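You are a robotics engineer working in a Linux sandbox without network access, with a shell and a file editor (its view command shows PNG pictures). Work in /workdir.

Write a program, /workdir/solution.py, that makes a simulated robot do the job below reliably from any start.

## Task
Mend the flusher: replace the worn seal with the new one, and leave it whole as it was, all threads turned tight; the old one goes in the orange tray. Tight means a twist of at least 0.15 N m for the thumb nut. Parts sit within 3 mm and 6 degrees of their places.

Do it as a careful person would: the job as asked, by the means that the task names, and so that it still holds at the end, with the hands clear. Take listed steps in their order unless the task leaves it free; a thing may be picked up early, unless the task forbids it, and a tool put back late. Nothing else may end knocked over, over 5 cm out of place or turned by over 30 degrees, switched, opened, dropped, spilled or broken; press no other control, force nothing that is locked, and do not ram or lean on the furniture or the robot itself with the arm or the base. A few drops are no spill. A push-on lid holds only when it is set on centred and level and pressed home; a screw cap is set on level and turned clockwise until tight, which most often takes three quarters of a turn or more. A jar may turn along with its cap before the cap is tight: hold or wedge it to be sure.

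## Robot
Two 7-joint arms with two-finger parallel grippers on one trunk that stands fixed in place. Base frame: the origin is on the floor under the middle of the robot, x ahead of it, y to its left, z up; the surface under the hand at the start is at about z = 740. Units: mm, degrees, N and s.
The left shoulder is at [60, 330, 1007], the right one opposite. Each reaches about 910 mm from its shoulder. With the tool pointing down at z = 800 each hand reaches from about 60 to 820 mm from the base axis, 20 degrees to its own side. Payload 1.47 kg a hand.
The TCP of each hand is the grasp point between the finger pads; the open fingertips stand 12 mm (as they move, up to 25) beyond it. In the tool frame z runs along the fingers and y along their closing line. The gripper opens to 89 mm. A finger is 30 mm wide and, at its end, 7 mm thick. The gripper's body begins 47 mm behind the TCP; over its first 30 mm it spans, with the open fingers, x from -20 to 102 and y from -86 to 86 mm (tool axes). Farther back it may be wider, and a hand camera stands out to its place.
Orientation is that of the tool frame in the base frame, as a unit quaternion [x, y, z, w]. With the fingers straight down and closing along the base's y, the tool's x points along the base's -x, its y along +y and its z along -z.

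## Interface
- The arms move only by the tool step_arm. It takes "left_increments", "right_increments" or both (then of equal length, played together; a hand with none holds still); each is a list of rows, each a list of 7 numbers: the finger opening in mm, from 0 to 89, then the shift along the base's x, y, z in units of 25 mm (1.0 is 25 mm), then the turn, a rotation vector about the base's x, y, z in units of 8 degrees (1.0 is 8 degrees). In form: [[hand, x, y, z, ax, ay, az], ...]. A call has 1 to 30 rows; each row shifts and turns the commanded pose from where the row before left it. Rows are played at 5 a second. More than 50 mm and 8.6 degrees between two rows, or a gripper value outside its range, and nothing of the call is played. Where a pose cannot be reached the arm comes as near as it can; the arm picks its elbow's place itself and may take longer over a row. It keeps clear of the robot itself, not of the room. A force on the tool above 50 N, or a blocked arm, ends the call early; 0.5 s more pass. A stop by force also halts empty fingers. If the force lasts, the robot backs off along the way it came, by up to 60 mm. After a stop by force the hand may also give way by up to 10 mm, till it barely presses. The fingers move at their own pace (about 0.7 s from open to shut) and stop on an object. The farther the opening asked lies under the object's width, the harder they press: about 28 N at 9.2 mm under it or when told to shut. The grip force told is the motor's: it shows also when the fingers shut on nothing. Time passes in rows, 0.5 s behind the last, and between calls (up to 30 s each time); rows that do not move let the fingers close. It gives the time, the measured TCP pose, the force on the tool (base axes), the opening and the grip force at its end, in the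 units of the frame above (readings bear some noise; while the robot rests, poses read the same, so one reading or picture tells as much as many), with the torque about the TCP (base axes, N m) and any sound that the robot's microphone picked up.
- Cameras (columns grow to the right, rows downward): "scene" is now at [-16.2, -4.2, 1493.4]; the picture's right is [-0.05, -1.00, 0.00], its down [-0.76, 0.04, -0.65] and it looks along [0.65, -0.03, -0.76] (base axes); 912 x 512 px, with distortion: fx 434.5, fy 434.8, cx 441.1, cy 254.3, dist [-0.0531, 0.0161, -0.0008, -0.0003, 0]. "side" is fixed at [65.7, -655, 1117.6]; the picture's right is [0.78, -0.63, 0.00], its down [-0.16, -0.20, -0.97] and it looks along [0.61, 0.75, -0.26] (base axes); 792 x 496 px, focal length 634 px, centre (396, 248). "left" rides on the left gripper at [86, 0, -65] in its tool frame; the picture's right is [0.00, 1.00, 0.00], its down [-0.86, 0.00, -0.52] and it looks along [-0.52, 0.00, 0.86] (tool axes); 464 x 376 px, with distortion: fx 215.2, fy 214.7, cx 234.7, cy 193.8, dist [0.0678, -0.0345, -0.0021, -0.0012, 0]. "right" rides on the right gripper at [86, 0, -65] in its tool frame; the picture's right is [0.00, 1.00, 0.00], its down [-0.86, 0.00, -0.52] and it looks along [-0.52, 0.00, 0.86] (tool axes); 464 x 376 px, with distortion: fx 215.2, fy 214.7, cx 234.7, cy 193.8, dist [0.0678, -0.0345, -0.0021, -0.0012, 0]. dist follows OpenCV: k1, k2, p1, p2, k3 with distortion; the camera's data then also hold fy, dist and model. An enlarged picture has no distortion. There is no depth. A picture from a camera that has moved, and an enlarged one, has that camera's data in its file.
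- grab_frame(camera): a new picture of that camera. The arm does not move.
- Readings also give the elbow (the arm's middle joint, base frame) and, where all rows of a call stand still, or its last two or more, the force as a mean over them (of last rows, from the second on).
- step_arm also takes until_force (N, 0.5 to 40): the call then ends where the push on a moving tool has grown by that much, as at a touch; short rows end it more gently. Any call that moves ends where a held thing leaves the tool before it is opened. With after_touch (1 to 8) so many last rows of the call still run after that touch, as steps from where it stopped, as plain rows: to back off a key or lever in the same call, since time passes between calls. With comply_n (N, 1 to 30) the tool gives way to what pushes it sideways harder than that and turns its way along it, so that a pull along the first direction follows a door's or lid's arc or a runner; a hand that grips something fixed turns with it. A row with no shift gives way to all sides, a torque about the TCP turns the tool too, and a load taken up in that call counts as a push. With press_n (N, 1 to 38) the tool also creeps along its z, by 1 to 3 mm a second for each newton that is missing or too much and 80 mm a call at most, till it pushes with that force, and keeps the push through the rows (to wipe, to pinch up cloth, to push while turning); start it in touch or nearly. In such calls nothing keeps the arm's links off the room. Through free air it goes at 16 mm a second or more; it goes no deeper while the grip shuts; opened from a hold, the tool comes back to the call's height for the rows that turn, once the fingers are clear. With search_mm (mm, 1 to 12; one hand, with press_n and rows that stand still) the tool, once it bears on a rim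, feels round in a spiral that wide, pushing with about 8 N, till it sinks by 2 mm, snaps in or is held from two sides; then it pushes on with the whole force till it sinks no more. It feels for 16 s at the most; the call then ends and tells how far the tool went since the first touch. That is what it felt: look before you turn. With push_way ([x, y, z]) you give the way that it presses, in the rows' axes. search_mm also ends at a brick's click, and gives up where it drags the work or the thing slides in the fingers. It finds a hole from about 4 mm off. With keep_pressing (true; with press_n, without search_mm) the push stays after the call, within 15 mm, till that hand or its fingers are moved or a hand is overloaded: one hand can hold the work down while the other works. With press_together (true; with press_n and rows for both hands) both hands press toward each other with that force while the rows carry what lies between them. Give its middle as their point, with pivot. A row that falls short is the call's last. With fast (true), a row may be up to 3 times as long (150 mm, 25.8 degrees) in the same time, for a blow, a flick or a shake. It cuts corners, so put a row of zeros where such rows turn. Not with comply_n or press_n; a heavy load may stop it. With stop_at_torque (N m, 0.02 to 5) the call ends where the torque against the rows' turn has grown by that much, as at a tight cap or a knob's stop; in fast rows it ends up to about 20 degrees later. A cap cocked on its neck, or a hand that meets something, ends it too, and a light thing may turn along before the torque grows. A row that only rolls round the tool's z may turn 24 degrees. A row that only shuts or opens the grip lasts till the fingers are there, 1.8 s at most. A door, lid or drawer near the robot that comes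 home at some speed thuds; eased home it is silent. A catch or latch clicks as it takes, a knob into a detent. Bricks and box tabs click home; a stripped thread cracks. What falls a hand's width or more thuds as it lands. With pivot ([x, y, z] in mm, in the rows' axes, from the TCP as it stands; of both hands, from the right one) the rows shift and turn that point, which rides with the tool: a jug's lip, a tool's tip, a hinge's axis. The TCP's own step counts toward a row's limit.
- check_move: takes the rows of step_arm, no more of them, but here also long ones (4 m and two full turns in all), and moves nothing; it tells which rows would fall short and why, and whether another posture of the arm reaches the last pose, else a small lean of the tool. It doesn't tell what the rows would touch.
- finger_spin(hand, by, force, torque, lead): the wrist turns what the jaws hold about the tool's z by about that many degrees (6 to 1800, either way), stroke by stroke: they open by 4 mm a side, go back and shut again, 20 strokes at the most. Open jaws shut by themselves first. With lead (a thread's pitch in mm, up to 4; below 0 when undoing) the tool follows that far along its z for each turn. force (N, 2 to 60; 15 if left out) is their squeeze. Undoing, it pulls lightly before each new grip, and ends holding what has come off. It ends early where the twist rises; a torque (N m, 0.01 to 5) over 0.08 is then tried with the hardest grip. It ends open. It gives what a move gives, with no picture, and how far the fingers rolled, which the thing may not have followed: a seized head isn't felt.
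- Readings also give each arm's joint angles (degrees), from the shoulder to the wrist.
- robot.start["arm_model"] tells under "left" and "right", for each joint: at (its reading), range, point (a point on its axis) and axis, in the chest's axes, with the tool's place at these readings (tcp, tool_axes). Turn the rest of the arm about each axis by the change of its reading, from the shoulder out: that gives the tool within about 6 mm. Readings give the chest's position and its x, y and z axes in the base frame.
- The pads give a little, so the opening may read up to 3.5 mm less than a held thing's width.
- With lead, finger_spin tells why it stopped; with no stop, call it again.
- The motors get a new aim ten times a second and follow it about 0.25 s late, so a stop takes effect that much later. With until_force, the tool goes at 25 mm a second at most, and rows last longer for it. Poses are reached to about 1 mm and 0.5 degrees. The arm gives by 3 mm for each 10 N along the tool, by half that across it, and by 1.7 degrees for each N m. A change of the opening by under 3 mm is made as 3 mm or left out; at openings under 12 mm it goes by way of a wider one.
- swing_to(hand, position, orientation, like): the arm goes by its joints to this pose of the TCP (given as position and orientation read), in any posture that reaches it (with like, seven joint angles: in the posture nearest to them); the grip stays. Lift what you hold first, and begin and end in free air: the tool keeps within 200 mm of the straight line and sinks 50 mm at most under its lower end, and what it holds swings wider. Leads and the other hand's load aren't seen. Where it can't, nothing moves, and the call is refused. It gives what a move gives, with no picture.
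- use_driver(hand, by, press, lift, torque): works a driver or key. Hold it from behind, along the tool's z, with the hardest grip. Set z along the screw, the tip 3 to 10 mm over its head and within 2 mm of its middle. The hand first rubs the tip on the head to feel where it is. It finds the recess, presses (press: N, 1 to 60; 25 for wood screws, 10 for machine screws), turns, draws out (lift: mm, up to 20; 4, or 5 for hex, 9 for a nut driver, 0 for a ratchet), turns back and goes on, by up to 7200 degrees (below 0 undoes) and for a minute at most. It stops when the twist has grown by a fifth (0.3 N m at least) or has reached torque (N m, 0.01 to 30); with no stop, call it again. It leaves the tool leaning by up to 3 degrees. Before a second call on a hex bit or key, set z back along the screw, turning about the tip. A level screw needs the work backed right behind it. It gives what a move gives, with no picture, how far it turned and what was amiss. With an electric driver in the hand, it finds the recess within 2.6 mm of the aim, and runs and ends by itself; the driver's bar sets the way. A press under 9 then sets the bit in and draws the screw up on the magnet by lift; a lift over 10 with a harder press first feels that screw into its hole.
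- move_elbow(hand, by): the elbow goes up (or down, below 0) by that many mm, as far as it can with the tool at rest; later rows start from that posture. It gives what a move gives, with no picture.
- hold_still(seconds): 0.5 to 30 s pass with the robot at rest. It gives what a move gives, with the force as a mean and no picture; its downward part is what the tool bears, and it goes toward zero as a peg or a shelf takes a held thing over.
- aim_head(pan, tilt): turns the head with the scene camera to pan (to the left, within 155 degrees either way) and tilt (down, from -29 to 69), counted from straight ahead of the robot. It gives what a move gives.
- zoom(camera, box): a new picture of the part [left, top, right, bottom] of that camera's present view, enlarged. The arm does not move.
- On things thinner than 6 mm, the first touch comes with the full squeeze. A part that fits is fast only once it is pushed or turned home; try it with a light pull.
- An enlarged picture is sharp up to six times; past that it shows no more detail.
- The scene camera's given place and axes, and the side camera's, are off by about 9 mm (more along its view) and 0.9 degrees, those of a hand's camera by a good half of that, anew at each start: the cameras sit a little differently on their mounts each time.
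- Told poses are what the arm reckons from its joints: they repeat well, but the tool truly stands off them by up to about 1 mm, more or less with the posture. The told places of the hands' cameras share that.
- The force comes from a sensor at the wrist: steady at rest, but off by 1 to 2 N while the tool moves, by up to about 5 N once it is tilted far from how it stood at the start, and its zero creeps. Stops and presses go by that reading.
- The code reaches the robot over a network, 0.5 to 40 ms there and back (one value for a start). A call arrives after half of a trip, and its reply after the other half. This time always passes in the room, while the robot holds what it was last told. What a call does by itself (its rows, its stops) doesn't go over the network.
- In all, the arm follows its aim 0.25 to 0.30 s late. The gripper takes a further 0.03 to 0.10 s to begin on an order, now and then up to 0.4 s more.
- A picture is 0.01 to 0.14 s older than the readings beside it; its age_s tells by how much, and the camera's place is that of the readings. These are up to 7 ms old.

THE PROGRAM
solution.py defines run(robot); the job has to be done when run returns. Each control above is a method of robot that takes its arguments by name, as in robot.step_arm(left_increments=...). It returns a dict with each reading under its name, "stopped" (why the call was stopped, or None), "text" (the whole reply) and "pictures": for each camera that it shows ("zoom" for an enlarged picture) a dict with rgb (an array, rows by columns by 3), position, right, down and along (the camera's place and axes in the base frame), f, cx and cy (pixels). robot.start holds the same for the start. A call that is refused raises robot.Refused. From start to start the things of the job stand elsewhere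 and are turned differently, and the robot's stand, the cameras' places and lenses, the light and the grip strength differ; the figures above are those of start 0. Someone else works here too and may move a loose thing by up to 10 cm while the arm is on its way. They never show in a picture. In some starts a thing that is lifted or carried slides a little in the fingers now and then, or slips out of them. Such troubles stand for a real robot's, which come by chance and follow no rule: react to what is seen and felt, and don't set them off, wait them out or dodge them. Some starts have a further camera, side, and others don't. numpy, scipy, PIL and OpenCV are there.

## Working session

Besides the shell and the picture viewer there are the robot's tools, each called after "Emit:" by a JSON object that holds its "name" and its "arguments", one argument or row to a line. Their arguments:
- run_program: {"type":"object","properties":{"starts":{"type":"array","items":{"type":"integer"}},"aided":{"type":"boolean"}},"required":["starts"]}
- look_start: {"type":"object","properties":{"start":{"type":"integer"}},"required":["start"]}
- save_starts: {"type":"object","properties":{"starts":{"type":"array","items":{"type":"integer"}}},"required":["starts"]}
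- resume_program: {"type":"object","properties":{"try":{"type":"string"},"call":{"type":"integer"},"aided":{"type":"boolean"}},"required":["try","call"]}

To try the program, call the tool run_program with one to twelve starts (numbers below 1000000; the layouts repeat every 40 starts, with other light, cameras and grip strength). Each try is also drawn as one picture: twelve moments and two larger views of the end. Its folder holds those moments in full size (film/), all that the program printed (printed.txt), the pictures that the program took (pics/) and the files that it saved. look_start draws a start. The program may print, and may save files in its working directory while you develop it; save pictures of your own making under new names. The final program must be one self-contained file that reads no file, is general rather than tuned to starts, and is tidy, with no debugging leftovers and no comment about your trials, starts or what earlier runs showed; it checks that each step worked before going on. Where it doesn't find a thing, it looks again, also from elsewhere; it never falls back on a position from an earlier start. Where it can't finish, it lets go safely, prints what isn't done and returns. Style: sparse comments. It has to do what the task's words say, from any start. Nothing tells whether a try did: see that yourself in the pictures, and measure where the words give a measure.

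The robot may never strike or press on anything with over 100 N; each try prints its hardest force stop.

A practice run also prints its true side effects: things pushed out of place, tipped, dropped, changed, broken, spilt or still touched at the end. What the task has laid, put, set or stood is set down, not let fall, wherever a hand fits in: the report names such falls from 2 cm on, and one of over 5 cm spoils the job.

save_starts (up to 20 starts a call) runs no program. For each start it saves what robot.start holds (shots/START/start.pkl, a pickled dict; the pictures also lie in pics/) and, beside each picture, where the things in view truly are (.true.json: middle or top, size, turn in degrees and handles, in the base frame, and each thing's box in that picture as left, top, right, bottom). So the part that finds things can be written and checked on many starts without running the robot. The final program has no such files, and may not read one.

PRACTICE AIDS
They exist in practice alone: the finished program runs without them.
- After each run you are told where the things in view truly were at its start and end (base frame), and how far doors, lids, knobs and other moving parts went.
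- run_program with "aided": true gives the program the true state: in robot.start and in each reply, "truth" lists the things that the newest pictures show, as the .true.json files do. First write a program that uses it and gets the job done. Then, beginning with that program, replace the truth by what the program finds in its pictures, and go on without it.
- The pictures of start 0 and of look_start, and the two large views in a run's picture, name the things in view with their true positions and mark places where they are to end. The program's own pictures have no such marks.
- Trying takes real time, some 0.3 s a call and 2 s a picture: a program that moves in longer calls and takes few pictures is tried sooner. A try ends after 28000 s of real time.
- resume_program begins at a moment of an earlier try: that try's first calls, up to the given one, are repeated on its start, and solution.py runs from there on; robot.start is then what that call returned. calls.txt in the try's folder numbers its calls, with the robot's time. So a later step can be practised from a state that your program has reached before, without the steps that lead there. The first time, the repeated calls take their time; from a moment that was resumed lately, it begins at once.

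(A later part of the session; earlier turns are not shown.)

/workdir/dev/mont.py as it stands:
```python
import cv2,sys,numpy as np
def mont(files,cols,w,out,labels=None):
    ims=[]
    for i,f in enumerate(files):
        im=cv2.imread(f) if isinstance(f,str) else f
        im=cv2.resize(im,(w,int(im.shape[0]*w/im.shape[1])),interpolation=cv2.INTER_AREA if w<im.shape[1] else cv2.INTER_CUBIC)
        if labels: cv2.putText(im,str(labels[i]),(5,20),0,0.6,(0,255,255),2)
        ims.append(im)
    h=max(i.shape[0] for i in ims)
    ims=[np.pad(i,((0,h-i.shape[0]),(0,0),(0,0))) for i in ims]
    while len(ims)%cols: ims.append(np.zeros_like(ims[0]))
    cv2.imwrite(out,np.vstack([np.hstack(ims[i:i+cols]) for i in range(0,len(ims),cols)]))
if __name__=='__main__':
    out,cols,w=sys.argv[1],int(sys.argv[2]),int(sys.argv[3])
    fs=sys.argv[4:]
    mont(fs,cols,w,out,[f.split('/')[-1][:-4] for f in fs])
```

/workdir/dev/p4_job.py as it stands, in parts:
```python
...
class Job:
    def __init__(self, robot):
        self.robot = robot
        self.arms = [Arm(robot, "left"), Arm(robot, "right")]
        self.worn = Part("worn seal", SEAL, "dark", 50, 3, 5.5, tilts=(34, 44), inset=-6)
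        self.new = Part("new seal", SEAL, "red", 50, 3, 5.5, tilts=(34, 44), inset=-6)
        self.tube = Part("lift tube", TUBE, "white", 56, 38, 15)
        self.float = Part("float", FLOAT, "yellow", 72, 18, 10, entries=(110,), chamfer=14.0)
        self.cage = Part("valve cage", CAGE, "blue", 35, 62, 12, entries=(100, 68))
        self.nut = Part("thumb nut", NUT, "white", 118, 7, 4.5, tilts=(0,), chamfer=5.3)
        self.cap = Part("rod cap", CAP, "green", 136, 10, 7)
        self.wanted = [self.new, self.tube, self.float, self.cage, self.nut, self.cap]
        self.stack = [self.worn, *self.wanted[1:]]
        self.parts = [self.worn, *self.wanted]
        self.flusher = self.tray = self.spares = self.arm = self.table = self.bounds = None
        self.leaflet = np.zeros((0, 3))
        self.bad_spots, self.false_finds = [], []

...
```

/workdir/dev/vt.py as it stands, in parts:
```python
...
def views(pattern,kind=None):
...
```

```bash
cd /workdir/runs; awk '/snug/{f=1} f' 056_start318/log.txt | grep -v "# finger_spin\|  flusher \|  rod \|level " | cut -c1-260 | head -130
```

```text
[541 1139s]   snug [16, 22, 27, 28, 32] [-2.5 -1.1  5.7] 29.6
[548 1145s] STEP ['thumb nut'] []
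[552 1154s]   spot rod cap 8 1 (0.65, (0.0), ([0., 0., 1.]), 'err [ 0.  -0.3 -0.5]')
[555 1159s]   grip rod cap 21.6 [ 0.3 -0.3  0.3]
[556 1161s] STEP ['thumb nut'] ['rod cap']
[557 1162s]       # step_arm {} | stopped in row 4 (right hand): the held thing left the tool; the commanded pose is now the measured one [] [672.9, -246.8, 888.2] 9.2 [ 7. 33.  2. 84. -1. 63.  1.]
[557 1162s] TROUBLE the rod cap isn't in the hand
[557 1162s] STEP ['thumb nut'] []
[560 1164s]   spot rod cap 150 1 (0.5, (0.0), ([0., 0., 1.]), 'err [-0.1 -0.8  0.5] tilt 180')
[560 1164s] STEP ['thumb nut'] []
[564 1173s]   spot rod cap 8 27 (0.53, (0.0), ([ 0.,  0., -1.]), 'err [ 0.1 -0.3  0.5] tilt 180')
[567 1176s]   spot rod cap 8 27 (0.56, (0.0), ([ 0.,  0., -1.]), 'err [ 0.  -0.1  0.5] tilt 180')
[570 1182s]   grip rod cap 21.6 [ 0.3 -0.4  0.1]
[571 1184s] STEP ['thumb nut'] ['rod cap']
[574 1191s] TROUBLE the rod cap isn't in the hand
[574 1191s] STEP ['thumb nut'] []
[577 1193s]   spot rod cap 150 1 (0.48, (0.0), ([0., 0., 1.]), 'err [-0.7  0.7  0.5] tilt 180')
[577 1193s] STEP ['thumb nut'] []
[580 1200s]   spot rod cap 8 27 (0.56, (0.0), ([ 0.,  0., -1.]), 'err [-0.7  0.6  0.5] tilt 180')
[583 1206s]   spot rod cap 8 27 (0.53, (0.0), ([ 0.,  0., -1.]), 'err [-0.5  0.4  0.5] tilt 180')
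[586 1212s]   grip rod cap 22.0 [ 0.3 -0.3  0.2]
[587 1214s] STEP ['thumb nut'] ['rod cap']
[592 1236s] TROUBLE the rod cap isn't in the hand
[592 1236s] STEP ['thumb nut'] []
[595 1238s]   spot rod cap 150 1 (0.45, (4.0), ([0., 0., 1.]), 'err [0.9 1.  1.5] tilt 89')
[595 1238s] STEP ['thumb nut'] []
[599 1246s]   spot rod cap 8 27 (0.56, (0.0), ([0.4, 0.9, 0. ]), 'err [0.7 0.3 0.2] tilt 89')
[603 1258s]   spot rod cap 8 27 (0.49, (0.2), ([0.4, 0.9, 0.1]), 'err [ 0.4 -0.1  0.7] tilt 89')
[606 1265s]   grip rod cap 22.0 [-0.7  0.8 -0.4]
[607 1266s] STEP ['thumb nut'] ['rod cap']
[612 1274s]   down rod cap 0.7 [-0.7  0.7  0.3]
[616 1278s]   spot rod cap 8 27 (0.53, (0.0), ([0.6, 0.8, 0. ]), 'err [-0.5  0.1  0.1] tilt 89')
[616 1278s] STEP ['thumb nut'] []
[622 1292s]       # swing_to {'hand': 'right'} | None [] [330.0, -450.1, 1132.1] 39.2 [-41. -34.  11. 120.   6.  94.  -8.]
[627 1312s]       # move_elbow {'hand': 'right', 'by': 300} | None ['right hand out of reach, approached as far as the arm can: row 1'] [355.3, 77.1, 832.9] 39.2 [ 40.  48.  22.  73. -12.  98.   9.]
[629 1313s]   spot rod cap 8 27 (0.57, (-0.6), ([-0.6, -0.8, -0. ]), 'err [-0.2  0.4 -0.3] tilt 89')
[632 1322s]       # move_elbow {'hand': 'right', 'by': 300} | None ['right hand out of reach, approached as far as the arm can: row 1'] [339.6, 55.2, 829.8] 39.2 [ 70.  25. -17. 158.  -3. -58.   9.]
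[634 1322s]   spot rod cap 8 27 (0.56, (-1.0), ([0.6, 0.8, 0. ]), 'err [-0.2 -0.2 -0.7] tilt 89')
[639 1330s]   spot rod cap 8 27 (0.62, (-0.7), ([-0.6, -0.8, -0. ]), 'err [-0.   0.3 -0.4] tilt 89')
[644 1338s]   spot rod cap 8 27 (0.57, (0.0), ([0.6, 0.8, 0. ]), 'err [-0.  -0.1  0.3] tilt 89')
[644 1338s] TROUBLE the rod cap doesn't hold still
[644 1338s] STEP ['thumb nut'] []
[647 1346s]       # move_elbow {'hand': 'right', 'by': 300} | None ['right hand out of reach, approached as far as the arm can: row 1'] [355.8, 76.2, 833.5] 39.2 [ 82.  54. -45.  73.  27. 101. -18.]
[649 1347s]   spot rod cap 8 27 (0.58, (0.1), ([-0.6, -0.8,  0.1]), 'err [1.2 2.2 0.6] tilt 89')
[653 1354s]   spot rod cap 8 27 (0.48, (-0.1), ([-0.6, -0.8,  0.1]), 'err [0.1 0.2 0.3] tilt 89')
[656 1361s]   grip rod cap 22.0 [-0.8  0.5  0.1]
[657 1362s] STEP ['thumb nut'] ['rod cap']
[661 1374s]       # step_arm {} | stopped in row 27 (right hand): the held thing left the tool; the commanded pose is now the measured one ['right hand out of reach, approached as far as the arm can: row 27 (row 27: joint 6, 7 at its end (1 is at the shoulder)
[661 1374s] TROUBLE the rod cap isn't in the hand
[661 1374s] STEP ['thumb nut'] []
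[662 1374s]       # CHECK right hand would fall short: row 1, 2 (row 1: joint 6, 7 at its end (1 is at the shoulder); short by 133.0 mm and 7.0 degrees; another posture of the arm reaches the last
[665 1381s]       # swing_to {'hand': 'right'} | None [] [330.0, -450.2, 1131.9] 88.4 [-42. -34.  11. 120.   6.  94.  -8.]
[669 1385s]   spot rod cap 150 1 0.0
[669 1385s]   spot rod cap 150 25 0.0
[672 1394s]   spot rod cap 150 1 0.0
[672 1394s]   spot rod cap 150 25 0.0
[675 1404s]   spot rod cap 150 1 0.0
[675 1404s]   spot rod cap 150 25 0.0
[679 1416s]   spot rod cap 150 1 0.0
[679 1416s]   spot rod cap 150 25 (0.6, (0.0), ([ 0.6, -0.8,  0. ]), 'err [-0.3 -0.2  0.1] tilt 90')
[679 1416s] STEP ['thumb nut'] []
[683 1433s]       # move_elbow {'hand': 'right', 'by': 300} | None ['right hand out of reach, approached as far as the arm can: row 1'] [316.5, -269.7, 921.0] 37.6 [-12. -83.  79. 167.  27.  58.  71.]
[684 1434s]       # step_arm {'until_force': 7} | None ["right hand out of reach, approached as far as the arm can: row 1 (row 1: the arm would meet the robot's body; short by 4.0 mm and 0.0 degrees)"] [316.7, -269.7, 920.2] 37.6 [-12. -83.  79. 167.  27.  58.
[685 1435s] TROUBLE something is in the hand's way
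[685 1435s] STEP ['thumb nut'] []
[690 1441s]       # swing_to {'hand': 'right'} | None [] [329.7, -449.8, 1132.1] 37.6 [-41. -34.  11. 120.   6.  94.  -8.]
[693 1446s]       # move_elbow {'hand': 'right', 'by': 300} | None ['right hand out of reach, approached as far as the arm can: row 1'] [316.7, -270.0, 1132.3] 37.6 [ 38. -45.  15. 141. -43.  95. 102.]
[698 1461s]   spot rod cap 8 27 (0.4, (-0.1), ([-0.6,  0.8, -0. ]), 'err [-1.9 -1.  -0.1] tilt 90')
[701 1465s]   spot rod cap 8 27 (0.49, (-0.5), ([-0.6,  0.8, -0. ]), 'err [-1.3  0.4 -0.2] tilt 90')
[704 1472s]   grip rod cap 22.0 [ 0.  -0.9  0.2]
[705 1473s] STEP ['thumb nut'] ['rod cap']
[710 1483s]       # move_elbow {'hand': 'right', 'by': 300} | None ['right hand out of reach, approached as far as the arm can: row 1'] [362.8, -742.7, 848.2] 22.0 [ 122.  -50. -172.   64.   -5.  104.    2.]
[712 1486s] TROUBLE something is in the hand's way
[712 1486s] STEP ['thumb nut'] ['rod cap']
[715 1498s]       # move_elbow {'hand': 'right', 'by': 300} | None ['right hand out of reach, approached as far as the arm can: row 1'] [180.3, -121.4, 1197.2] 20.8 [ 169.   20. -139.   93.   22.  138.   13.]
[718 1512s]       # step_arm {'until_force': 7} | None ['right hand out of reach, approached as far as the arm can: row 3 (row 3: joint 1 at its end (1 is at the shoulder); short by 5.0 mm and 1.0 degrees)'] [294.8, 7.5, 943.0] 20.8 [175. -58. -94.  92. -32. 1
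[719 1514s]       # step_arm {'until_force': 7} | None ['right hand out of reach, approached as far as the arm can: row 6 (row 6: joint 1 at its end (1 is at the shoulder); short by 5.0 mm and 1.0 degrees)'] [297.9, 6.9, 968.0] 20.8 [175. -58. -92.  89. -31. 1
[719 1514s] TROUBLE something is in the hand's way
[719 1514s] STEP ['thumb nut'] ['rod cap']
[720 1514s]       # CHECK right hand would fall short: row 1 (row 1: joint 1 at its end (1 is at the shoulder); short by 68.0 mm and 1.0 degrees; another posture of the arm reaches the last pose)
[721 1514s]       # CHECK right hand would fall short: row 1, 2 (row 1: joint 1 at its end (1 is at the shoulder); short by 119.0 mm and 35.0 degrees; another posture of the arm reaches the last p
[722 1514s]       # CHECK right hand would fall short: row 1 (row 1: joint 1 at its end (1 is at the shoulder); short by 68.0 mm and 1.0 degrees; another posture of the arm reaches the last pose)
[723 1514s]       # CHECK right hand would fall short: row 1 (row 1: joint 1 at its end (1 is at the shoulder); short by 68.0 mm and 1.0 degrees; another posture of the arm reaches the last pose)
[724 1514s]       # CHECK right hand would fall short: row 1, 2 (row 1: joint 1 at its end (1 is at the shoulder); short by 103.0 mm and 35.0 degrees; another posture of the arm reaches the last p
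[725 1514s]       # CHECK right hand would fall short: row 1 (row 1: joint 1 at its end (1 is at the shoulder); short by 68.0 mm and 1.0 degrees; another posture of the arm reaches the last pose)
[726 1514s]       # CHECK right hand would fall short: row 1 (row 1: joint 1 at its end (1 is at the shoulder); short by 68.0 mm and 1.0 degrees; another posture of the arm reaches the last pose)
[727 1514s]       # CHECK right hand would fall short: row 1, 2 (row 1: joint 1 at its end (1 is at the shoulder); short by 130.0 mm and 57.0 degrees; another posture of the arm reaches the last p
[728 1514s]       # CHECK right hand would fall short: row 1 (row 1: joint 1 at its end (1 is at the shoulder); short by 68.0 mm and 1.0 degrees; another posture of the arm reaches the last pose)
[729 1514s]       # CHECK right hand would fall short: row 1, 2 (row 1: joint 1 at its end (1 is at the shoulder); short by 177.0 mm and 74.0 degrees; another posture of the arm reaches the last p
[730 1514s]       # CHECK right hand would fall short: row 1 (row 1: joint 1 at its end (1 is at the shoulder); short by 68.0 mm and 1.0 degrees; another posture of the arm reaches the last pose)
[731 1514s]       # CHECK right hand would fall short: row 1 (row 1: joint 1 at its end (1 is at the shoulder); short by 68.0 mm and 1.0 degrees; another posture of the arm reaches the last pose)
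[732 1514s]       # CHECK right hand would fall short: row 1, 2 (row 1: joint 1 at its end (1 is at the shoulder); short by 195.0 mm and 70.0 degrees; another posture of the arm reaches the last p
[735 1523s]       # move_elbow {'hand': 'right', 'by': 300} | None ['right hand out of reach, approached as far as the arm can: row 1'] [163.3, -219.6, 969.1] 20.8 [ 43. -45. -22. 154.   9.  97.  42.]
[741 1552s]       # move_elbow {'hand': 'right', 'by': 300} | None ['right hand out of reach, approached as far as the arm can: row 1'] [456.7, -743.0, 797.9] 20.8 [-49.  40. -13.  93.  48.  68.  48.]
[743 1553s]   hold rod cap 0.28 [0.3 0.6 0. ] | 0.64 [-12.    0.3  -8.1] [-8.7 -0.4  8.3] SLID true err [ 2.7  3.8 15.5] tilt 172
[746 1561s]   down rod cap -1.5 [ 0.7 -1.4 -0.1]
[750 1564s]   spot rod cap 8 27 (0.52, (-0.0), ([-0.7, -0.7, -0. ]), 'err [-0.4  0.5 -0. ] tilt 90')
[750 1564s] STEP ['thumb nut'] []
[754 1573s]       # swing_to {'hand': 'right'} | None [] [329.9, -450.0, 1132.0] 36.0 [-41. -34.  11. 120.   6.  94.  -8.]
[760 1592s]   spot rod cap 8 27 (0.8, (-0.1), ([-0.7, -0.7, -0. ]), 'err [-1.2 -0.7 -0.1] tilt 90')
[763 1598s]   grip rod cap 21.6 [-0.5 -0.2  0.9]
[764 1599s] STEP ['thumb nut'] ['rod cap']
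[769 1619s]       # move_elbow {'hand': 'right', 'by': 300} | None ['right hand out of reach, approached as far as the arm can: row 1'] [413.0, 150.8, 1139.8] 21.6 [ 19.  -7.  38. 115. -47.  30.  76.]
[775 1636s]   hold rod cap 0.66 [-0.4  0.1 -0.4] | 0.85 [-1.3 -0.1  2.4] [-3.2  0.2 -4.2] SLID true err [ 0.7  0.3 -0.8] tilt 2
[778 1642s]   down rod cap 2.4 [-1.   0.   0.5]
[782 1645s]   spot rod cap 8 27 (0.91, (0.0), ([0., 0., 1.]), 'err [-1.2 -0.2 -0.5]')
[782 1645s] STEP ['thumb nut'] []
[791 1671s]   spot rod cap 8 1 (0.9, (0.0), ([0., 0., 1.]), 'err [-0.8  0.  -0.5]')
[794 1676s]   grip rod cap 21.6 [ 0.1 -0.6  0.1]
[795 1677s] STEP ['thumb nut'] ['rod cap']
[802 1684s]   hold rod cap 0.72 [-0.4  0.  -0.3] | 0.78 [ 0.3  0.1 -0.7] [-0.6 -0.2 -0.3]  true err [ 0.1 -0.6  0.4]
[806 1693s]       # step_arm {'until_force': 22} | None ['heard: snap'] [702.8, -135.2, 906.8] 21.6 [  2.  29.  17.  98. -13.  32.   8.]
[806 1693s]    on rod cap -0.0 [-7.6 -3.1 14.7]
[809 1697s] STEP ['rod cap'] []
[814 1704s]       # swing_to {'hand': 'right'} | None [] [330.3, -449.6, 1132.1] 37.6 [-41. -34.  11. 120.   6.  94.  -7.]
[818 1710s] STEP ['rod cap'] []
```

View /workdir/runs/056_start333/film.png

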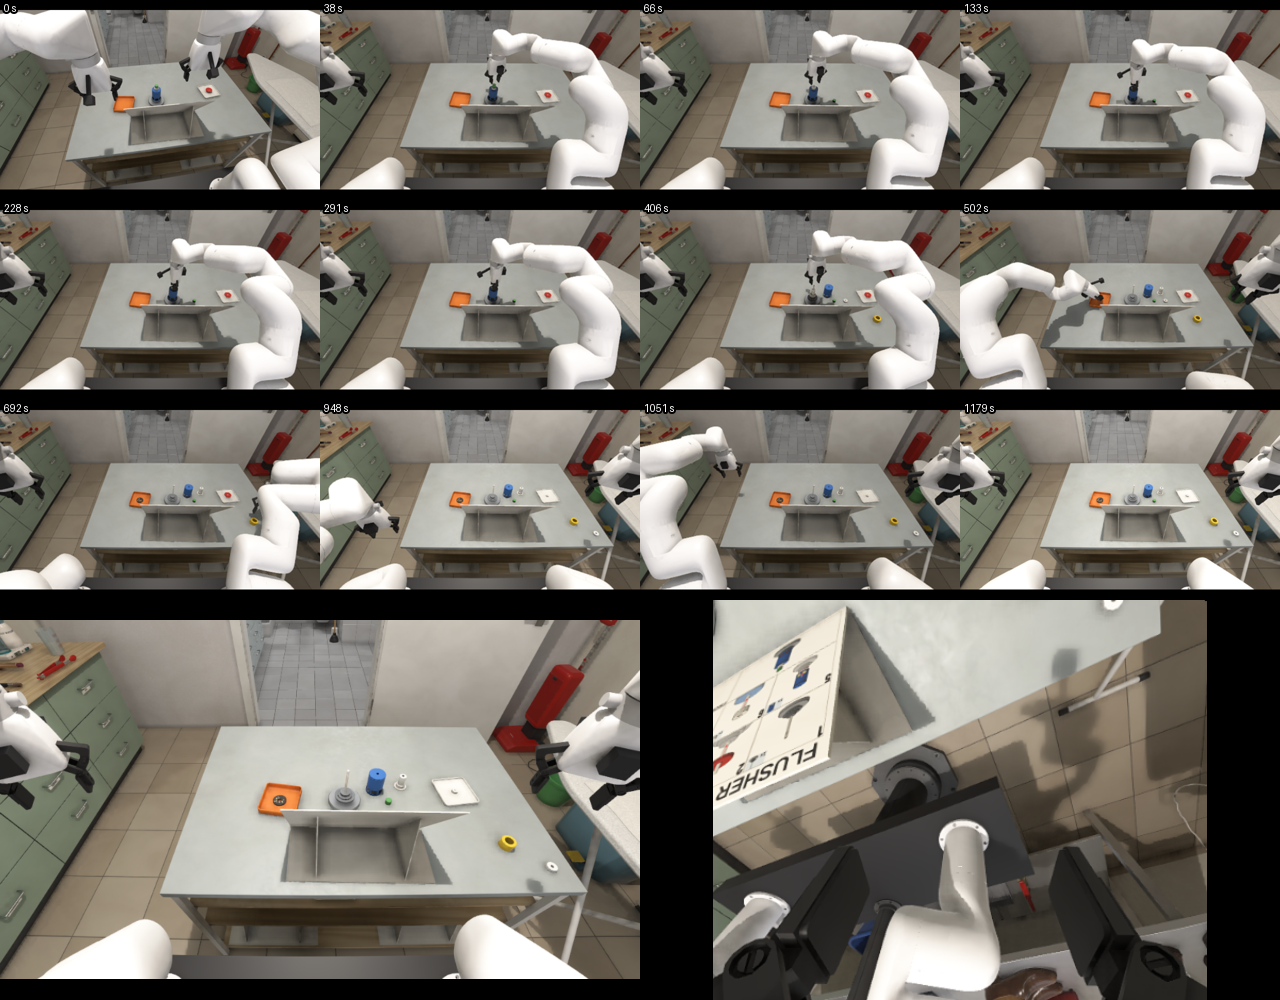

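```bash
cd /workdir/dev; cat vt.py; cat > t22.py <<'EOF'
from vt import *
vs=[(v,d) for v,d in views('/workdir/runs/056_start333/views.pkl') if d['kind']=='over' and d['name']=='new seal'][:16]
ims=[]
for v,d in vs:
    im=v.rgb.astype(np.uint8).copy(); im=cv2.resize(im,(400,324)); cv2.putText(im,f"{d['n']} {d['spot'][:2].round()}",(5,20),0,0.6,(255,0,255),2); ims.append(im)
ims+= [np.zeros_like(ims[0])]*(16-len(ims))
cv2.imwrite('m0.png',np.vstack([np.hstack(ims[i:i+4]) for i in range(0,16,4)])[...,::-1])
EOF
PYTHONPATH=.:$PYTHONPATH python3 t22.py; grep -n "^35[3-9] " ../runs/056_start333/trace.txt | cut -c1-250; tail -5 ../runs/056_start333/printed.txt; ls ../runs/056_start333 ../runs/056_start333/film
```

```text
import json,cv2,numpy as np,sys
sys.path.insert(0,'/workdir/dev')
from mont import mont
np.set_printoptions(precision=2,suppress=True,linewidth=200)
def load(path):
    p=json.load(open(path+'.json')); p['rgb']=cv2.imread(path+'.png')[...,::-1]; return p
def draw(view,items,k=2):
    im=cv2.resize(view.rgb.astype(np.uint8)[...,::-1],None,fx=k,fy=k,interpolation=cv2.INTER_CUBIC)
    for shape,base,axis in items:
        _,px,_=view.edges_of(shape,base,axis,1.5)
        for u in px:
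            if np.abs(u).max()<5000: cv2.circle(im,tuple(np.rint(((u+.5)*k-.5)*8).astype(int)),8,(255,0,255),-1,cv2.LINE_AA,3)
    return im
import pickle,glob
def views(pattern,kind=None):
    from p1_vision import View,Shape,Drum
    for f in sorted(glob.glob(pattern)):
        with open(f,'rb') as fh:
            while True:
                try: d=pickle.load(fh)
                except EOFError: break
                if kind and d['kind']!=kind: continue
                v=View(dict(rgb=d['rgb'],position=d['eye'],right=d['axes'][:,0],down=d['axes'][:,1],along=d['axes'][:,2],f=d['f'][0],fy=d['f'][1],cx=d['c'][0]+.5,cy=d['c'][1]+.5,dist=d['dist']),None); v.fingers=d['fingers']
                if d['load']: v.load=(Shape(*[Drum(*x) for x in d['load'][0]]),*d['load'][1:])
                d['file']=f.split('/')[-2]
                yield v,d
def sheet(ims,cols,out='/workdir/dev/m0.png'):
    h=max(i.shape[0] for i in ims); w=max(i.shape[1] for i in ims)
    S=np.zeros((h*((len(ims)+cols-1)//cols),w*cols,3),np.uint8)
    for k,i in enumerate(ims): S[k//cols*h:k//cols*h+i.shape[0],k%cols*w:k%cols*w+i.shape[1]]=i
    cv2.imwrite(out,S)
287:353 726.0 step_arm right n3 g36 d[ 0.  0. 30.] p[693.1, -523.7, 804.2] F[0.2, -0.2, 0.0] T[0.04, 0.0, 0.04] w44.8 j[-10.  36.  -6. 104.  64.  15. -76.] None []
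288:354 727.6 step_arm right n4 g36 d[ 0.  0. 90.] p[693.2, -523.9, 895.0] F[0.3, -0.3, -0.1] T[0.05, 0.01, 0.06] w44.8 j[ -2.  27. -17. 106.  51.  24. -62.] None []
289:355 729.5 step_arm right n7 g36 d[-20.2 185.2  24. ] p[673.5, -338.9, 918.7] F[0.5, -0.1, -0.2] T[0.01, 0.01, 0.06] w44.8 j[ -2.  18.  -6. 110.  47.  39. -85.] None []
290:356 730.6 step_arm right n7 g36 d[-20.4 185.2   0. ] p[664.9, -264.6, 918.7] F[0.3, -0.5, 0.2] T[0.03, 0.0, 0.06] w35.5 j[ -0.  20.  -2. 106.  44.  46. -92.] stopped in row 3 (right hand): the held thing left the tool; the commanded pose is now t
291:357 732.8 step_arm right n8 g89 d[ 2.5  4.4 17.3] p[667.4, -259.8, 937.0] F[0.2, -0.2, -0.2] T[0.05, -0.01, 0.02] w88.5 j[ 20.  30. -18.  82.  10.  69.  -5.] None []
292:358 733.8 hold_still right n1 g0 d[0 0 0] p[666.9, -260.2, 936.3] F[0.2, 0.0, 0.2] T[0.03, -0.01, 0.02] w88.5 j[ 20.  30. -18.  82.  10.  69.  -6.] None []
Not done: the lift tube isn't in its place.
Not done: the float isn't in its place.
Not done: the valve cage isn't in its place.
Not done: the thumb nut isn't in its place.
Not done: the rod cap isn't in its place.
../runs/056_start333:
base.pkl
calls.txt
film
film.png
log.txt
pics
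printed.txt
solution.py
states.pkl
trace.txt
views.pkl

../runs/056_start333/film:
00_0s.png
01_38s.png
02_66s.png
03_133s.png
04_228s.png
05_291s.png
06_406s.png
07_502s.png
08_692s.png
09_948s.png
10_1051s.png
11_1179s.png
```

View /workdir/dev/m0.png

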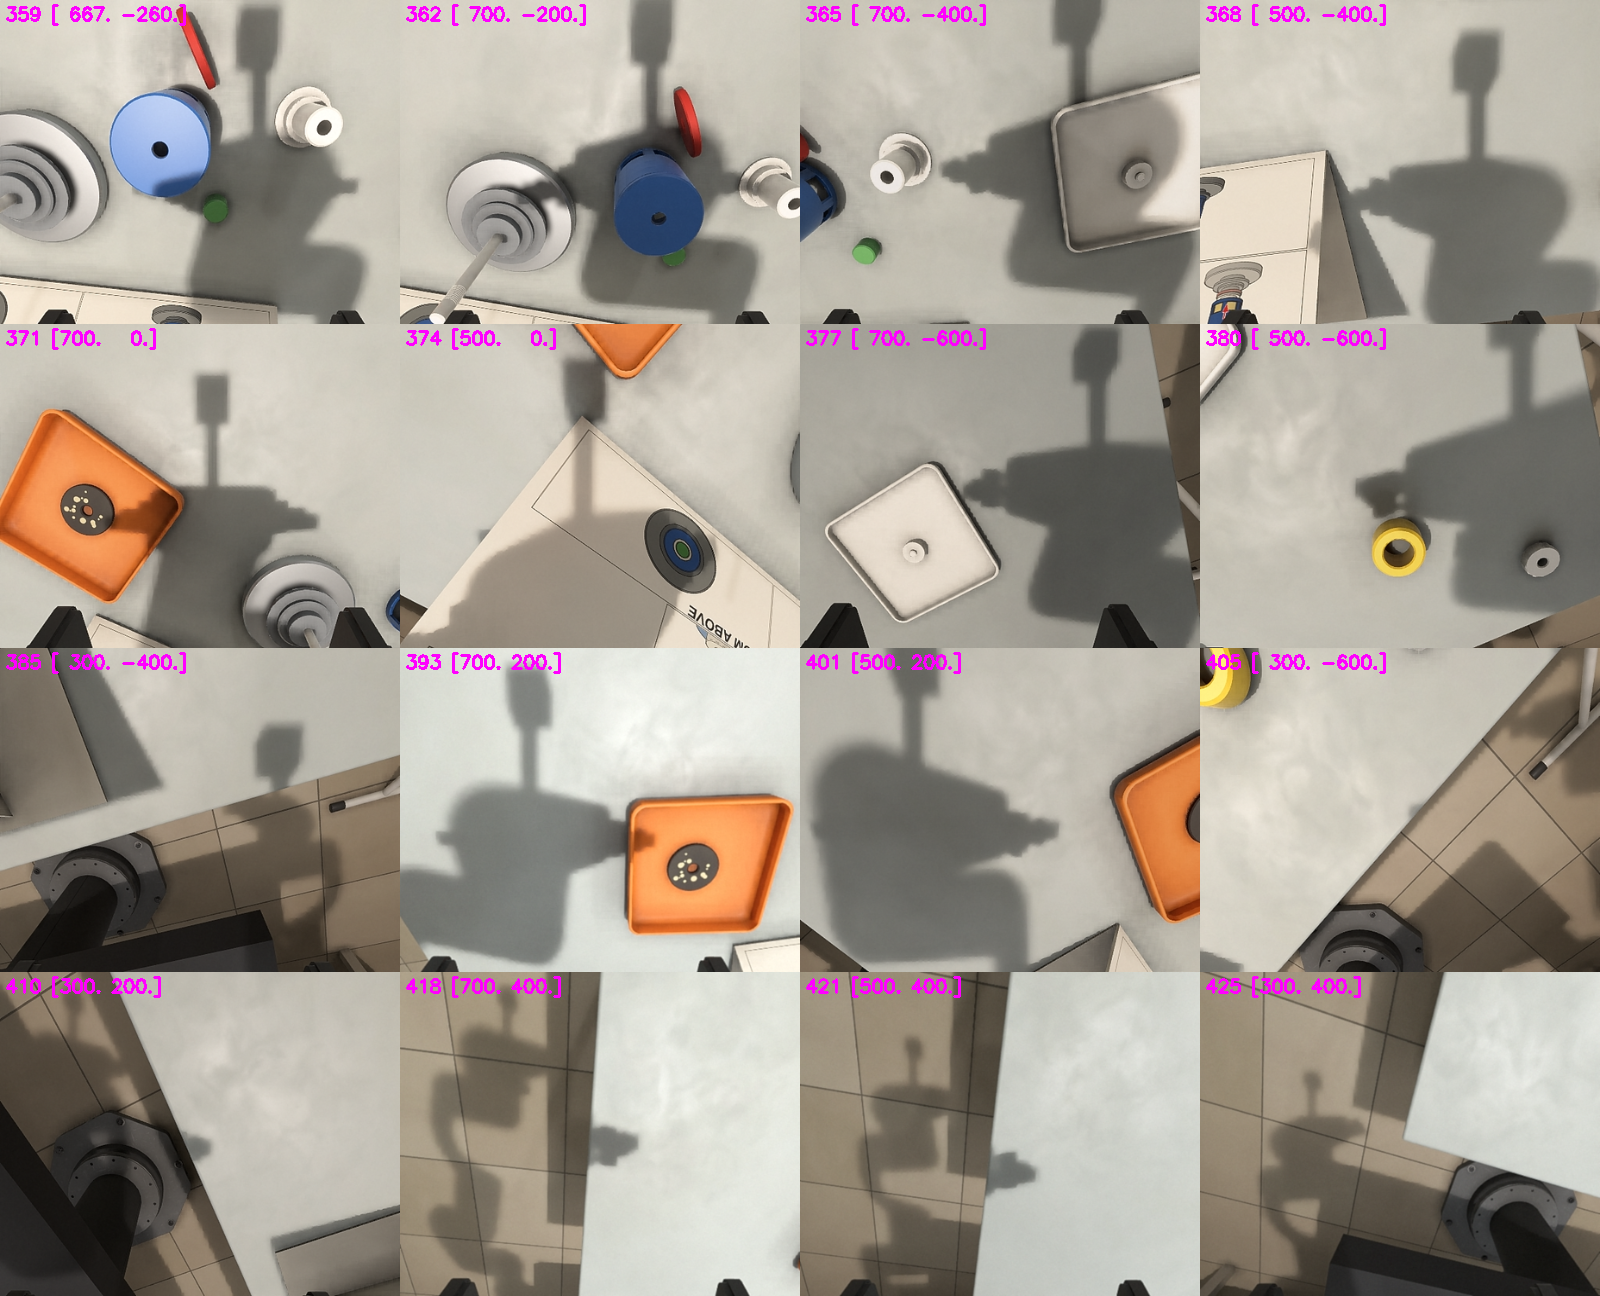

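```bash
cd /workdir/runs; grep -E "^(56[7-9]|57[0-4]|58[6-9]|59[0-2]|70[5-9]|71[0-3]) " 056_start318/trace.txt | cut -c1-260; echo; awk '/HOOK flips/{f=1} f' 056_start315/log.txt | grep -v "# finger_spin\|  flusher \|  rod \|level \|ends " | cut -c1-220 | head -110
```

```text
568 1178.4 step_arm right n1 g38 d[0.1 0.3 0. ] p[624.8, -253.7, 829.0] F[0.3, -0.4, 0.1] T[0.04, 0.04, 0.03] w38.0 j[  6.  28.   2. 103.  -1.  49.   0.] None []
569 1181.5 step_arm right n13 g38 d[  0.1   0.1 -61.8] p[624.4, -253.8, 766.7] F[0.3, -0.5, 0.1] T[0.06, 0.03, 0.02] w38.0 j[  6.  34.   2. 104.  -1.  42.   1.] None []
570 1182.5 step_arm right n1 g10 d[0. 0. 0.] p[624.4, -253.8, 766.7] F[0.3, -0.4, 0.1] T[0.04, 0.02, 0.02] w21.6 j[  6.  34.   2. 104.  -1.  42.   1.] None []
571 1183.7 step_arm right n3 g10 d[ 0.  0. 30.] p[624.7, -253.8, 796.7] F[0.0, -0.3, -0.1] T[0.02, 0.0, 0.02] w21.6 j[  6.  31.   2. 104.  -1.  45.   0.] None []
573 1186.8 step_arm right n11 g10 d[ -60.6 -274.6   24.6] p[564.4, -528.9, 820.9] F[0.5, -0.1, -0.2] T[-0.01, 0.09, 0.02] w21.6 j[-12.  24. -10. 110.   6.  46.  -3.] None []
574 1190.9 step_arm right n30 g10 d[-113.   -95.4  -10.4] p[494.0, -587.7, 816.0] F[-0.3, -0.1, 0.0] T[0.0, -0.03, 0.02] w10.0 j[-17.  19. -14. 120.   7.  42.  -3.] stopped in row 19 (right hand): the held thing left the tool; the commanded pose is now the mea
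586 1212.3 step_arm right n1 g10 d[0. 0. 0.] p[502.1, -586.0, 767.3] F[0.3, -0.3, 0.2] T[0.03, 0.04, 0.01] w22.0 j[-17.  26. -13. 119.  10.  36.  -7.] None []
587 1213.5 step_arm right n3 g10 d[ 0.  0. 30.] p[501.4, -585.5, 796.7] F[0.0, -0.6, -0.2] T[0.07, 0.01, 0.02] w22.0 j[-17.  22. -14. 119.   8.  40.  -6.] None []
589 1218.1 step_arm right n10 g10 d[  0.    0.  275.1] p[501.2, -585.3, 1071.5] F[-0.1, -0.3, -0.4] T[0.03, -0.01, 0.02] w22.0 j[-15.   6. -16.  92.   2.  82.  -1.] None []
590 1224.5 step_arm right n25 g10 d[-171.   676.1    0.2] p[331.5, 88.7, 1071.4] F[0.3, -0.3, 0.0] T[0.03, 0.04, 0.02] w22.0 j[27.  4. 32. 95. -2. 81.  2.] None []
591 1231.1 step_arm right n30 g10 d[  -0.6    1.1 -149.5] p[331.7, 88.4, 921.1] F[0.2, -0.4, 0.1] T[0.04, 0.03, 0.01] w22.0 j[ 27.   9.  31. 115.  -6.  57.   4.] None []
592 1235.9 step_arm right n24 g10 d[  -1.3    2.2 -118.8] p[329.1, 90.7, 811.5] F[0.2, -0.3, 0.1] T[0.02, 0.03, 0.02] w9.6 j[ 30.  21.  28. 121. -14.  42.  10.] stopped in row 23 (right hand): the held thing left the tool; the commanded pose is now the measure
705 1472.7 step_arm right n3 g10 d[ 0.  0. 30.] p[313.2, -265.5, 798.4] F[0.2, -0.6, -0.8] T[-0.05, -0.05, 0.04] w22.0 j[ 31.  -0.  22. 162. -62.  62. 160.] None []
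707 1476.3 step_arm right n3 g10 d[ 0. 70.  0.] p[313.8, -195.3, 798.4] F[0.3, -0.8, -0.5] T[0.0, -0.01, 0.05] w22.0 j[ 32.   0.  23. 155. -52.  57. 152.] None []
708 1477.3 step_arm right n2 g10 d[-0.1  0.  50.1] p[313.6, -195.4, 848.5] F[0.2, -0.8, -0.3] T[0.03, -0.01, 0.07] w22.0 j[ 33. -11.  23. 156. -43.  61. 141.] None []
709 1481.9 step_arm right n20 g10 d[  47.4 -549.7    0. ] p[361.7, -741.7, 849.0] F[-5.2, 9.9, 4.1] T[-0.52, -0.4, 0.13] w22.0 j[ 101.  -58. -133.   64.  -29.  108.   18.] None []
710 1483.3 move_elbow right n1 g0 d[0 0 0] p[362.8, -742.7, 848.2] F[-0.6, 5.6, 0.6] T[-0.07, -0.07, 0.39] w22.0 j[ 122.  -50. -172.   64.   -5.  104.    2.] None ['right hand out of reach, approached as far as the arm can: row 1']
711 1484.4 step_arm right n11 g10 d[ -2.   -2.3 -51. ] p[363.0, -742.9, 846.7] F[-0.2, 4.4, 1.0] T[-0.17, -0.14, 0.35] w22.0 j[ 122.  -49. -172.   65.   -5.  103.    3.] stopped in row 3 (right hand): the force on the tool changed by as much as was asked; the 
712 1485.8 step_arm right n6 g10 d[ 0.  0. 30.] p[360.8, -742.1, 857.5] F[-0.2, 0.4, -0.2] T[0.07, 0.02, 0.03] w22.0 j[ 118.  -51. -166.   62.   -8.  107.    5.] stopped in row 5 (right hand): the force on the tool changed by as much as was asked; the commande

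[221 512s] HOOK flips thumb nut
[230 535s]   spot thumb nut 8 1 (0.58, (0.0), ([ 0.,  0., -1.]), 'err [ 0.3 -0.4  0. ]')
[233 540s]   grip thumb nut 28.9 [-0.2  0.5 -0.9]
[241 552s]   down thumb nut -0.0 [-0.4  0.5 -0.5]
[245 556s]   spot thumb nut 8 1 (0.6, (0.0), ([-0.,  0., -1.]), 'err [-0.4 -0.4  0. ]')
[248 559s]   spot thumb nut 8 1 (0.55, (0.0), ([-0.,  0., -1.]), 'err [-1.2 -0.4  0. ]')
[251 564s]   grip thumb nut 28.4 [ 0.1 -0.1 -0.7]
[257 573s]   down thumb nut 3.4 [-0.4  0.1 -0.2]
[261 577s]   spot thumb nut 8 1 (0.55, (-0.1), ([-0.8,  0.6,  0.1]), 'err [ 1.3 -0.9  0.7] tilt 90')
[264 582s]   spot thumb nut 8 1 (0.58, (0.1), ([-0.8,  0.6,  0. ]), 'err [ 0.  -0.4  0.4] tilt 90')
[267 587s]   grip thumb nut 30.0 [-0.1  0.2 -0.9]
[272 592s]   hold thumb nut 0.57 [ 2.   0.4 -1.2] | 0.65 [ 2.4  0.5 -1.3] [ 0.1 -1.3 -0. ]  true err [ 2.1 -1.6  0.4] tilt 178
[275 597s]   down thumb nut 6.5 [-0.1  0.6  0. ]
[279 600s]   spot thumb nut 8 1 (0.61, (0.0), ([0., 0., 1.]), 'err [-0.5 -0.3  0. ] tilt 180')
[279 600s] HOOK flips float
[282 607s]       # move_elbow {'hand': 'right', 'by': 300} | None ['right hand out of reach, approached as far as the arm can: row 1'] [420.4, -486.8, 832.2] 59.9 [  5.  23. -30. 173.  -7. -69.  12.]
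[284 608s]   spot float 8 1 (0.88, (0.0), ([ 0.,  0., -1.]), 'err [-0.7 -0.1  0. ]')
[287 614s]   grip float 43.5 [-0.2 -0.2 -1.1]
[294 625s]   down float 0.4 [-0.2  0.3 -0.4]
[298 628s]   spot float 8 1 (0.8, (0.1), ([-1. ,  0.1, -0. ]), 'err [-0.6  0.2 -0.2] tilt 90')
[301 633s]   spot float 8 1 (0.65, (0.0), ([-1. ,  0.1,  0. ]), 'err [-0.7 -4.2 -0.2] tilt 90')
[304 635s]   spot float 8 1 (0.73, (0.0), ([-1. ,  0.1,  0. ]), 'err [-0.7 -0.1 -0.2] tilt 90')
[307 637s]   spot float 8 1 (0.76, (-0.0), ([-1. ,  0.1,  0. ]), 'err [-0.5 -0.2 -0.2] tilt 90')
[310 642s]   grip float 44.0 [-0.2  0.  -1.1]
[316 649s]   hold float 0.68 [ 1.2 -0.  -0.2] | 0.74 [1.  0.  0.1] [ 0.1 -0.3 -0.1]  true err [ 0.7 -0.4 -0.4] tilt 180
[319 654s]   down float -0.1 [-0.4  0.2  0.2]
[323 658s]   spot float 8 1 (0.73, (0.0), ([0., 0., 1.]), 'err [ 1.  -0.4  0. ] tilt 180')
[323 658s] HOOK done
[323 658s] TROUBLE test
[323 658s] STEP [] []
[326 661s]   spot float 150 1 (0.69, (0.0), ([0., 0., 1.]), 'err [0.7 0.1 0. ] tilt 180')
[326 661s] STEP [] []
[329 665s]   spot thumb nut 150 1 (0.81, (0.0), ([0., 0., 1.]), 'err [-0.2 -0.2  0. ] tilt 180')
[329 665s] STEP [] []
[334 674s]   spot new seal 8 1 0.0
[335 674s]   spot new seal 30 1 (0.89, (14.0), ([0., 0., 1.]), 'err [ 0.4 -0.6  0. ]')
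[336 676s]       # step_arm {} | None ['the right forearm leant on something, up to 7 N'] [615.0, -390.4, 838.0] 64.0 [ -2.  17.  -1. 127.  73.  10. -87.]
[338 677s]   spot new seal 8 1 (0.83, (14.0), ([0., 0., 1.]), 'err [ 0.3 -0.1  0. ]')
[341 683s]   grip new seal 44.0 [-0.4  0.  -0.6]
[342 684s] STEP [] ['new seal']
[349 689s]   hold new seal 0.73 [ 0.   0.2 -0. ] | 0.73 [-0.   0.2 -0. ] [0.4 0.4 0.3]  true err [-0.3 -0.3  0.4] tilt 1
[354 700s]    on new seal 0.3 [-0.4 -0.1 -0.7]
[356 706s] STEP ['new seal'] []
[360 708s] STEP ['new seal'] []
[365 728s]   spot lift tube 8 1 (0.64, (0.0), ([0., 0., 1.]), 'err [ 0.2 -0.7  0. ]')
[368 734s]   grip lift tube 23.5 [-0.1  0.1 -0.8]
[369 735s] STEP ['new seal'] ['lift tube']
[376 741s]   hold lift tube 0.53 [-0.3  0.  -0. ] | 0.53 [-0.1 -0.  -0.2] [-0.1  0.1 -0. ]  true err [-0.5 -0.1 -0.2]
[381 752s]    on lift tube 0.0 [ 0.1  0.1 -0.3]
[383 757s] STEP ['lift tube'] []
[387 759s] STEP ['lift tube'] []
[393 776s]   spot float 8 14 (0.64, (0.0), ([0., 0., 1.]), 'err [ 0.3 -0.1  0. ] tilt 180')
[397 783s]       # move_elbow {'hand': 'right', 'by': 300} | None ['right hand out of reach, approached as far as the arm can: row 1'] [459.7, -505.7, 831.9] 59.7 [-52.  25.  30. 165.   7. -63. -13.]
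[399 784s]   spot float 8 14 (0.8, (0.0), ([0., 0., 1.]), 'err [ 0.2 -0.3  0. ] tilt 180')
[402 790s]   grip float 43.5 [ 0.1  0.2 -0.8]
[403 791s] STEP ['lift tube'] ['float']
[409 801s]   down float -2.2 [ 0.2 -0.2 -0.2]
[413 805s]   spot float 8 14 (0.68, (-0.5), ([-0.9,  0.4, -0. ]), 'err [ 0.2  0.1 -0.5] tilt 90')
[413 805s] STEP ['lift tube'] []
[417 813s]       # move_elbow {'hand': 'right', 'by': 300} | None ['right hand out of reach, approached as far as the arm can: row 1'] [459.6, -506.2, 839.4] 58.3 [-54.  22.  32. 166.   6. -60. -13.]
[419 814s]   spot float 8 14 (0.8, (-0.5), ([-0.9,  0.4, -0. ]), 'err [-0.3  0.1 -0.7] tilt 90')
[422 820s]   grip float 43.2 [ 0.2  0.1 -0.8]
[423 822s] STEP ['lift tube'] ['float']
[428 829s]   hold float 0.75 [ 1.1  0.1 -0.2] | 0.77 [1.1 0.1 0.1] [-0.6 -0.   0.4]  true err [-0.1 -0.8  0.2]
[431 835s]   down float 0.3 [0.3 0.4 0.1]
[435 838s]   spot float 8 14 (0.85, (0.0), ([0., 0., 1.]), 'err [ 0.7 -0.2  0. ]')
[435 838s] STEP ['lift tube'] []
[438 842s]   spot float 8 14 (0.74, (0.0), ([0., 0., 1.]), 'err [0.1 0.1 0. ]')
[441 848s]   grip float 43.2 [ 0.4  0.4 -0.1]
[442 849s] STEP ['lift tube'] ['float']
[446 856s]       # move_elbow {'hand': 'right', 'by': 300} | None ['right hand out of reach, approached as far as the arm can: row 1'] [632.7, -167.1, 928.8] 43.2 [ -5.  28.  27.  88. -14.  67.   8.]
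[450 857s]   hold float 0.66 [ 0.1  0.  -0.1] | 0.68 [ 0.3  0.  -0.2] [-0.  -0.1  0. ]  true err [-0.  -0.4 -0.3]
[457 868s]    on float 0.1 [0.  0.4 0.1]
[459 874s] STEP ['float'] []
[463 875s] STEP ['float'] []
[467 879s]   spot valve cage 8 1 (0.74, (0.0), ([0., 0., 1.]), 'err [0.2 0.2 0.5]')
[470 884s]   grip valve cage 56.7 [-0.2  0.6  0. ]
[471 886s] STEP ['float'] ['valve cage']
[478 891s]   hold valve cage 0.71 [-0.3  0.2 -0.1] | 0.72 [-0.1  0.3 -0.2] [-0.1 -0.1  0. ]  true err [-0.2  0.   0.5]
[487 906s]    on valve cage 0.1 [-0.4  0.6  0. ]
[489 911s] STEP ['valve cage'] []
[493 912s] STEP ['valve cage'] []
[499 933s]   spot thumb nut 8 14 (0.56, (0.0), ([0., 0., 1.]), 'err [-0.3 -0.4  0. ] tilt 180')
[502 937s]   spot thumb nut 8 14 (0.58, (0.0), ([0., 0., 1.]), 'err [-0.2  0.   0. ] tilt 180')
[505 943s]   grip thumb nut 30.0 [ 0.4 -0.1 -0.4]
[506 944s] STEP ['valve cage'] ['thumb nut']
[511 952s]   down thumb nut 3.2 [0.5 0.5 0.3]
[515 955s]   spot thumb nut 8 14 (0.55, (-0.5), ([-0.8,  0.7, -0. ]), 'err [-0.4  0.1  0.1] tilt 90')
[515 955s] STEP ['valve cage'] []
[518 961s]   spot thumb nut 8 14 (0.41, (-0.2), ([-0.8,  0.6, -0. ]), 'err [-2.4 -3.2  0.5] tilt 90')
[521 967s]   grip thumb nut 30.5 [ 0.6  0.5 -0.4]
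[522 968s] STEP ['valve cage'] ['thumb nut']
[526 973s]   hold thumb nut 0.41 [ 0.2  0.  -0.1] | 0.67 [ 2.  -0.4 -1.3] [ 2.4  4.6 -1.5] SLID true err [ 2.2 -1.5  0.4] tilt 6
[529 977s]   down thumb nut 5.9 [0.4 0.1 0.2]
[533 981s]   spot thumb nut 8 14 (0.7, (0.0), ([0., 0., 1.]), 'err [ 0.4 -1.   0. ]')
[533 981s] STEP ['valve cage'] []
[536 984s]   spot thumb nut 8 14 (0.62, (0.0), ([0., 0., 1.]), 'err [-0.1 -0.7  0. ]')
[539 990s]   grip thumb nut 30.0 [ 0.2  0.4 -0.4]
[540 992s] STEP ['valve cage'] ['thumb nut']
[547 999s]   hold thumb nut 0.65 [0.2 0.  0. ] | 0.65 [0.1 0.  0.1] [0.  0.2 0. ]  true err [ 0.5 -0.2 -0. ]
[552 1006s]    on thumb nut -0.2 [1.3 0.4 0.1]
[554 1009s] STEP ['thumb nut'] []
[558 1011s] STEP ['thumb nut'] []
[626 1234s]   snug [-1, 14, 16, 18, 19, 20, 18, 24, 25, 26, 31, 26, 31, 36] [ 0.8 -1.6  2.8] 28.4
[633 1241s] STEP ['thumb nut'] []
[637 1250s]   spot rod cap 8 1 (0.69, (0.0), ([0., 0., 1.]), 'err [ 0.   0.1 -0.5]')
[640 1255s]   grip rod cap 21.6 [-0.2  0.6 -0.4]
[641 1256s] STEP ['thumb nut'] ['rod cap']
[647 1260s]   hold rod cap 0.62 [ 0.2 -0.  -0. ] | 0.64 [ 1.5 -0.1 -0.9] [-0.7  0.2  0. ]  true err [ 0.2 -0.   0.2]
[651 1268s]       # step_arm {'until_force': 22} | None ['heard: snap'] [663.8, -158.3, 903.9] 21.6 [12. 34.  5. 80. -3. 66.  2.]
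```

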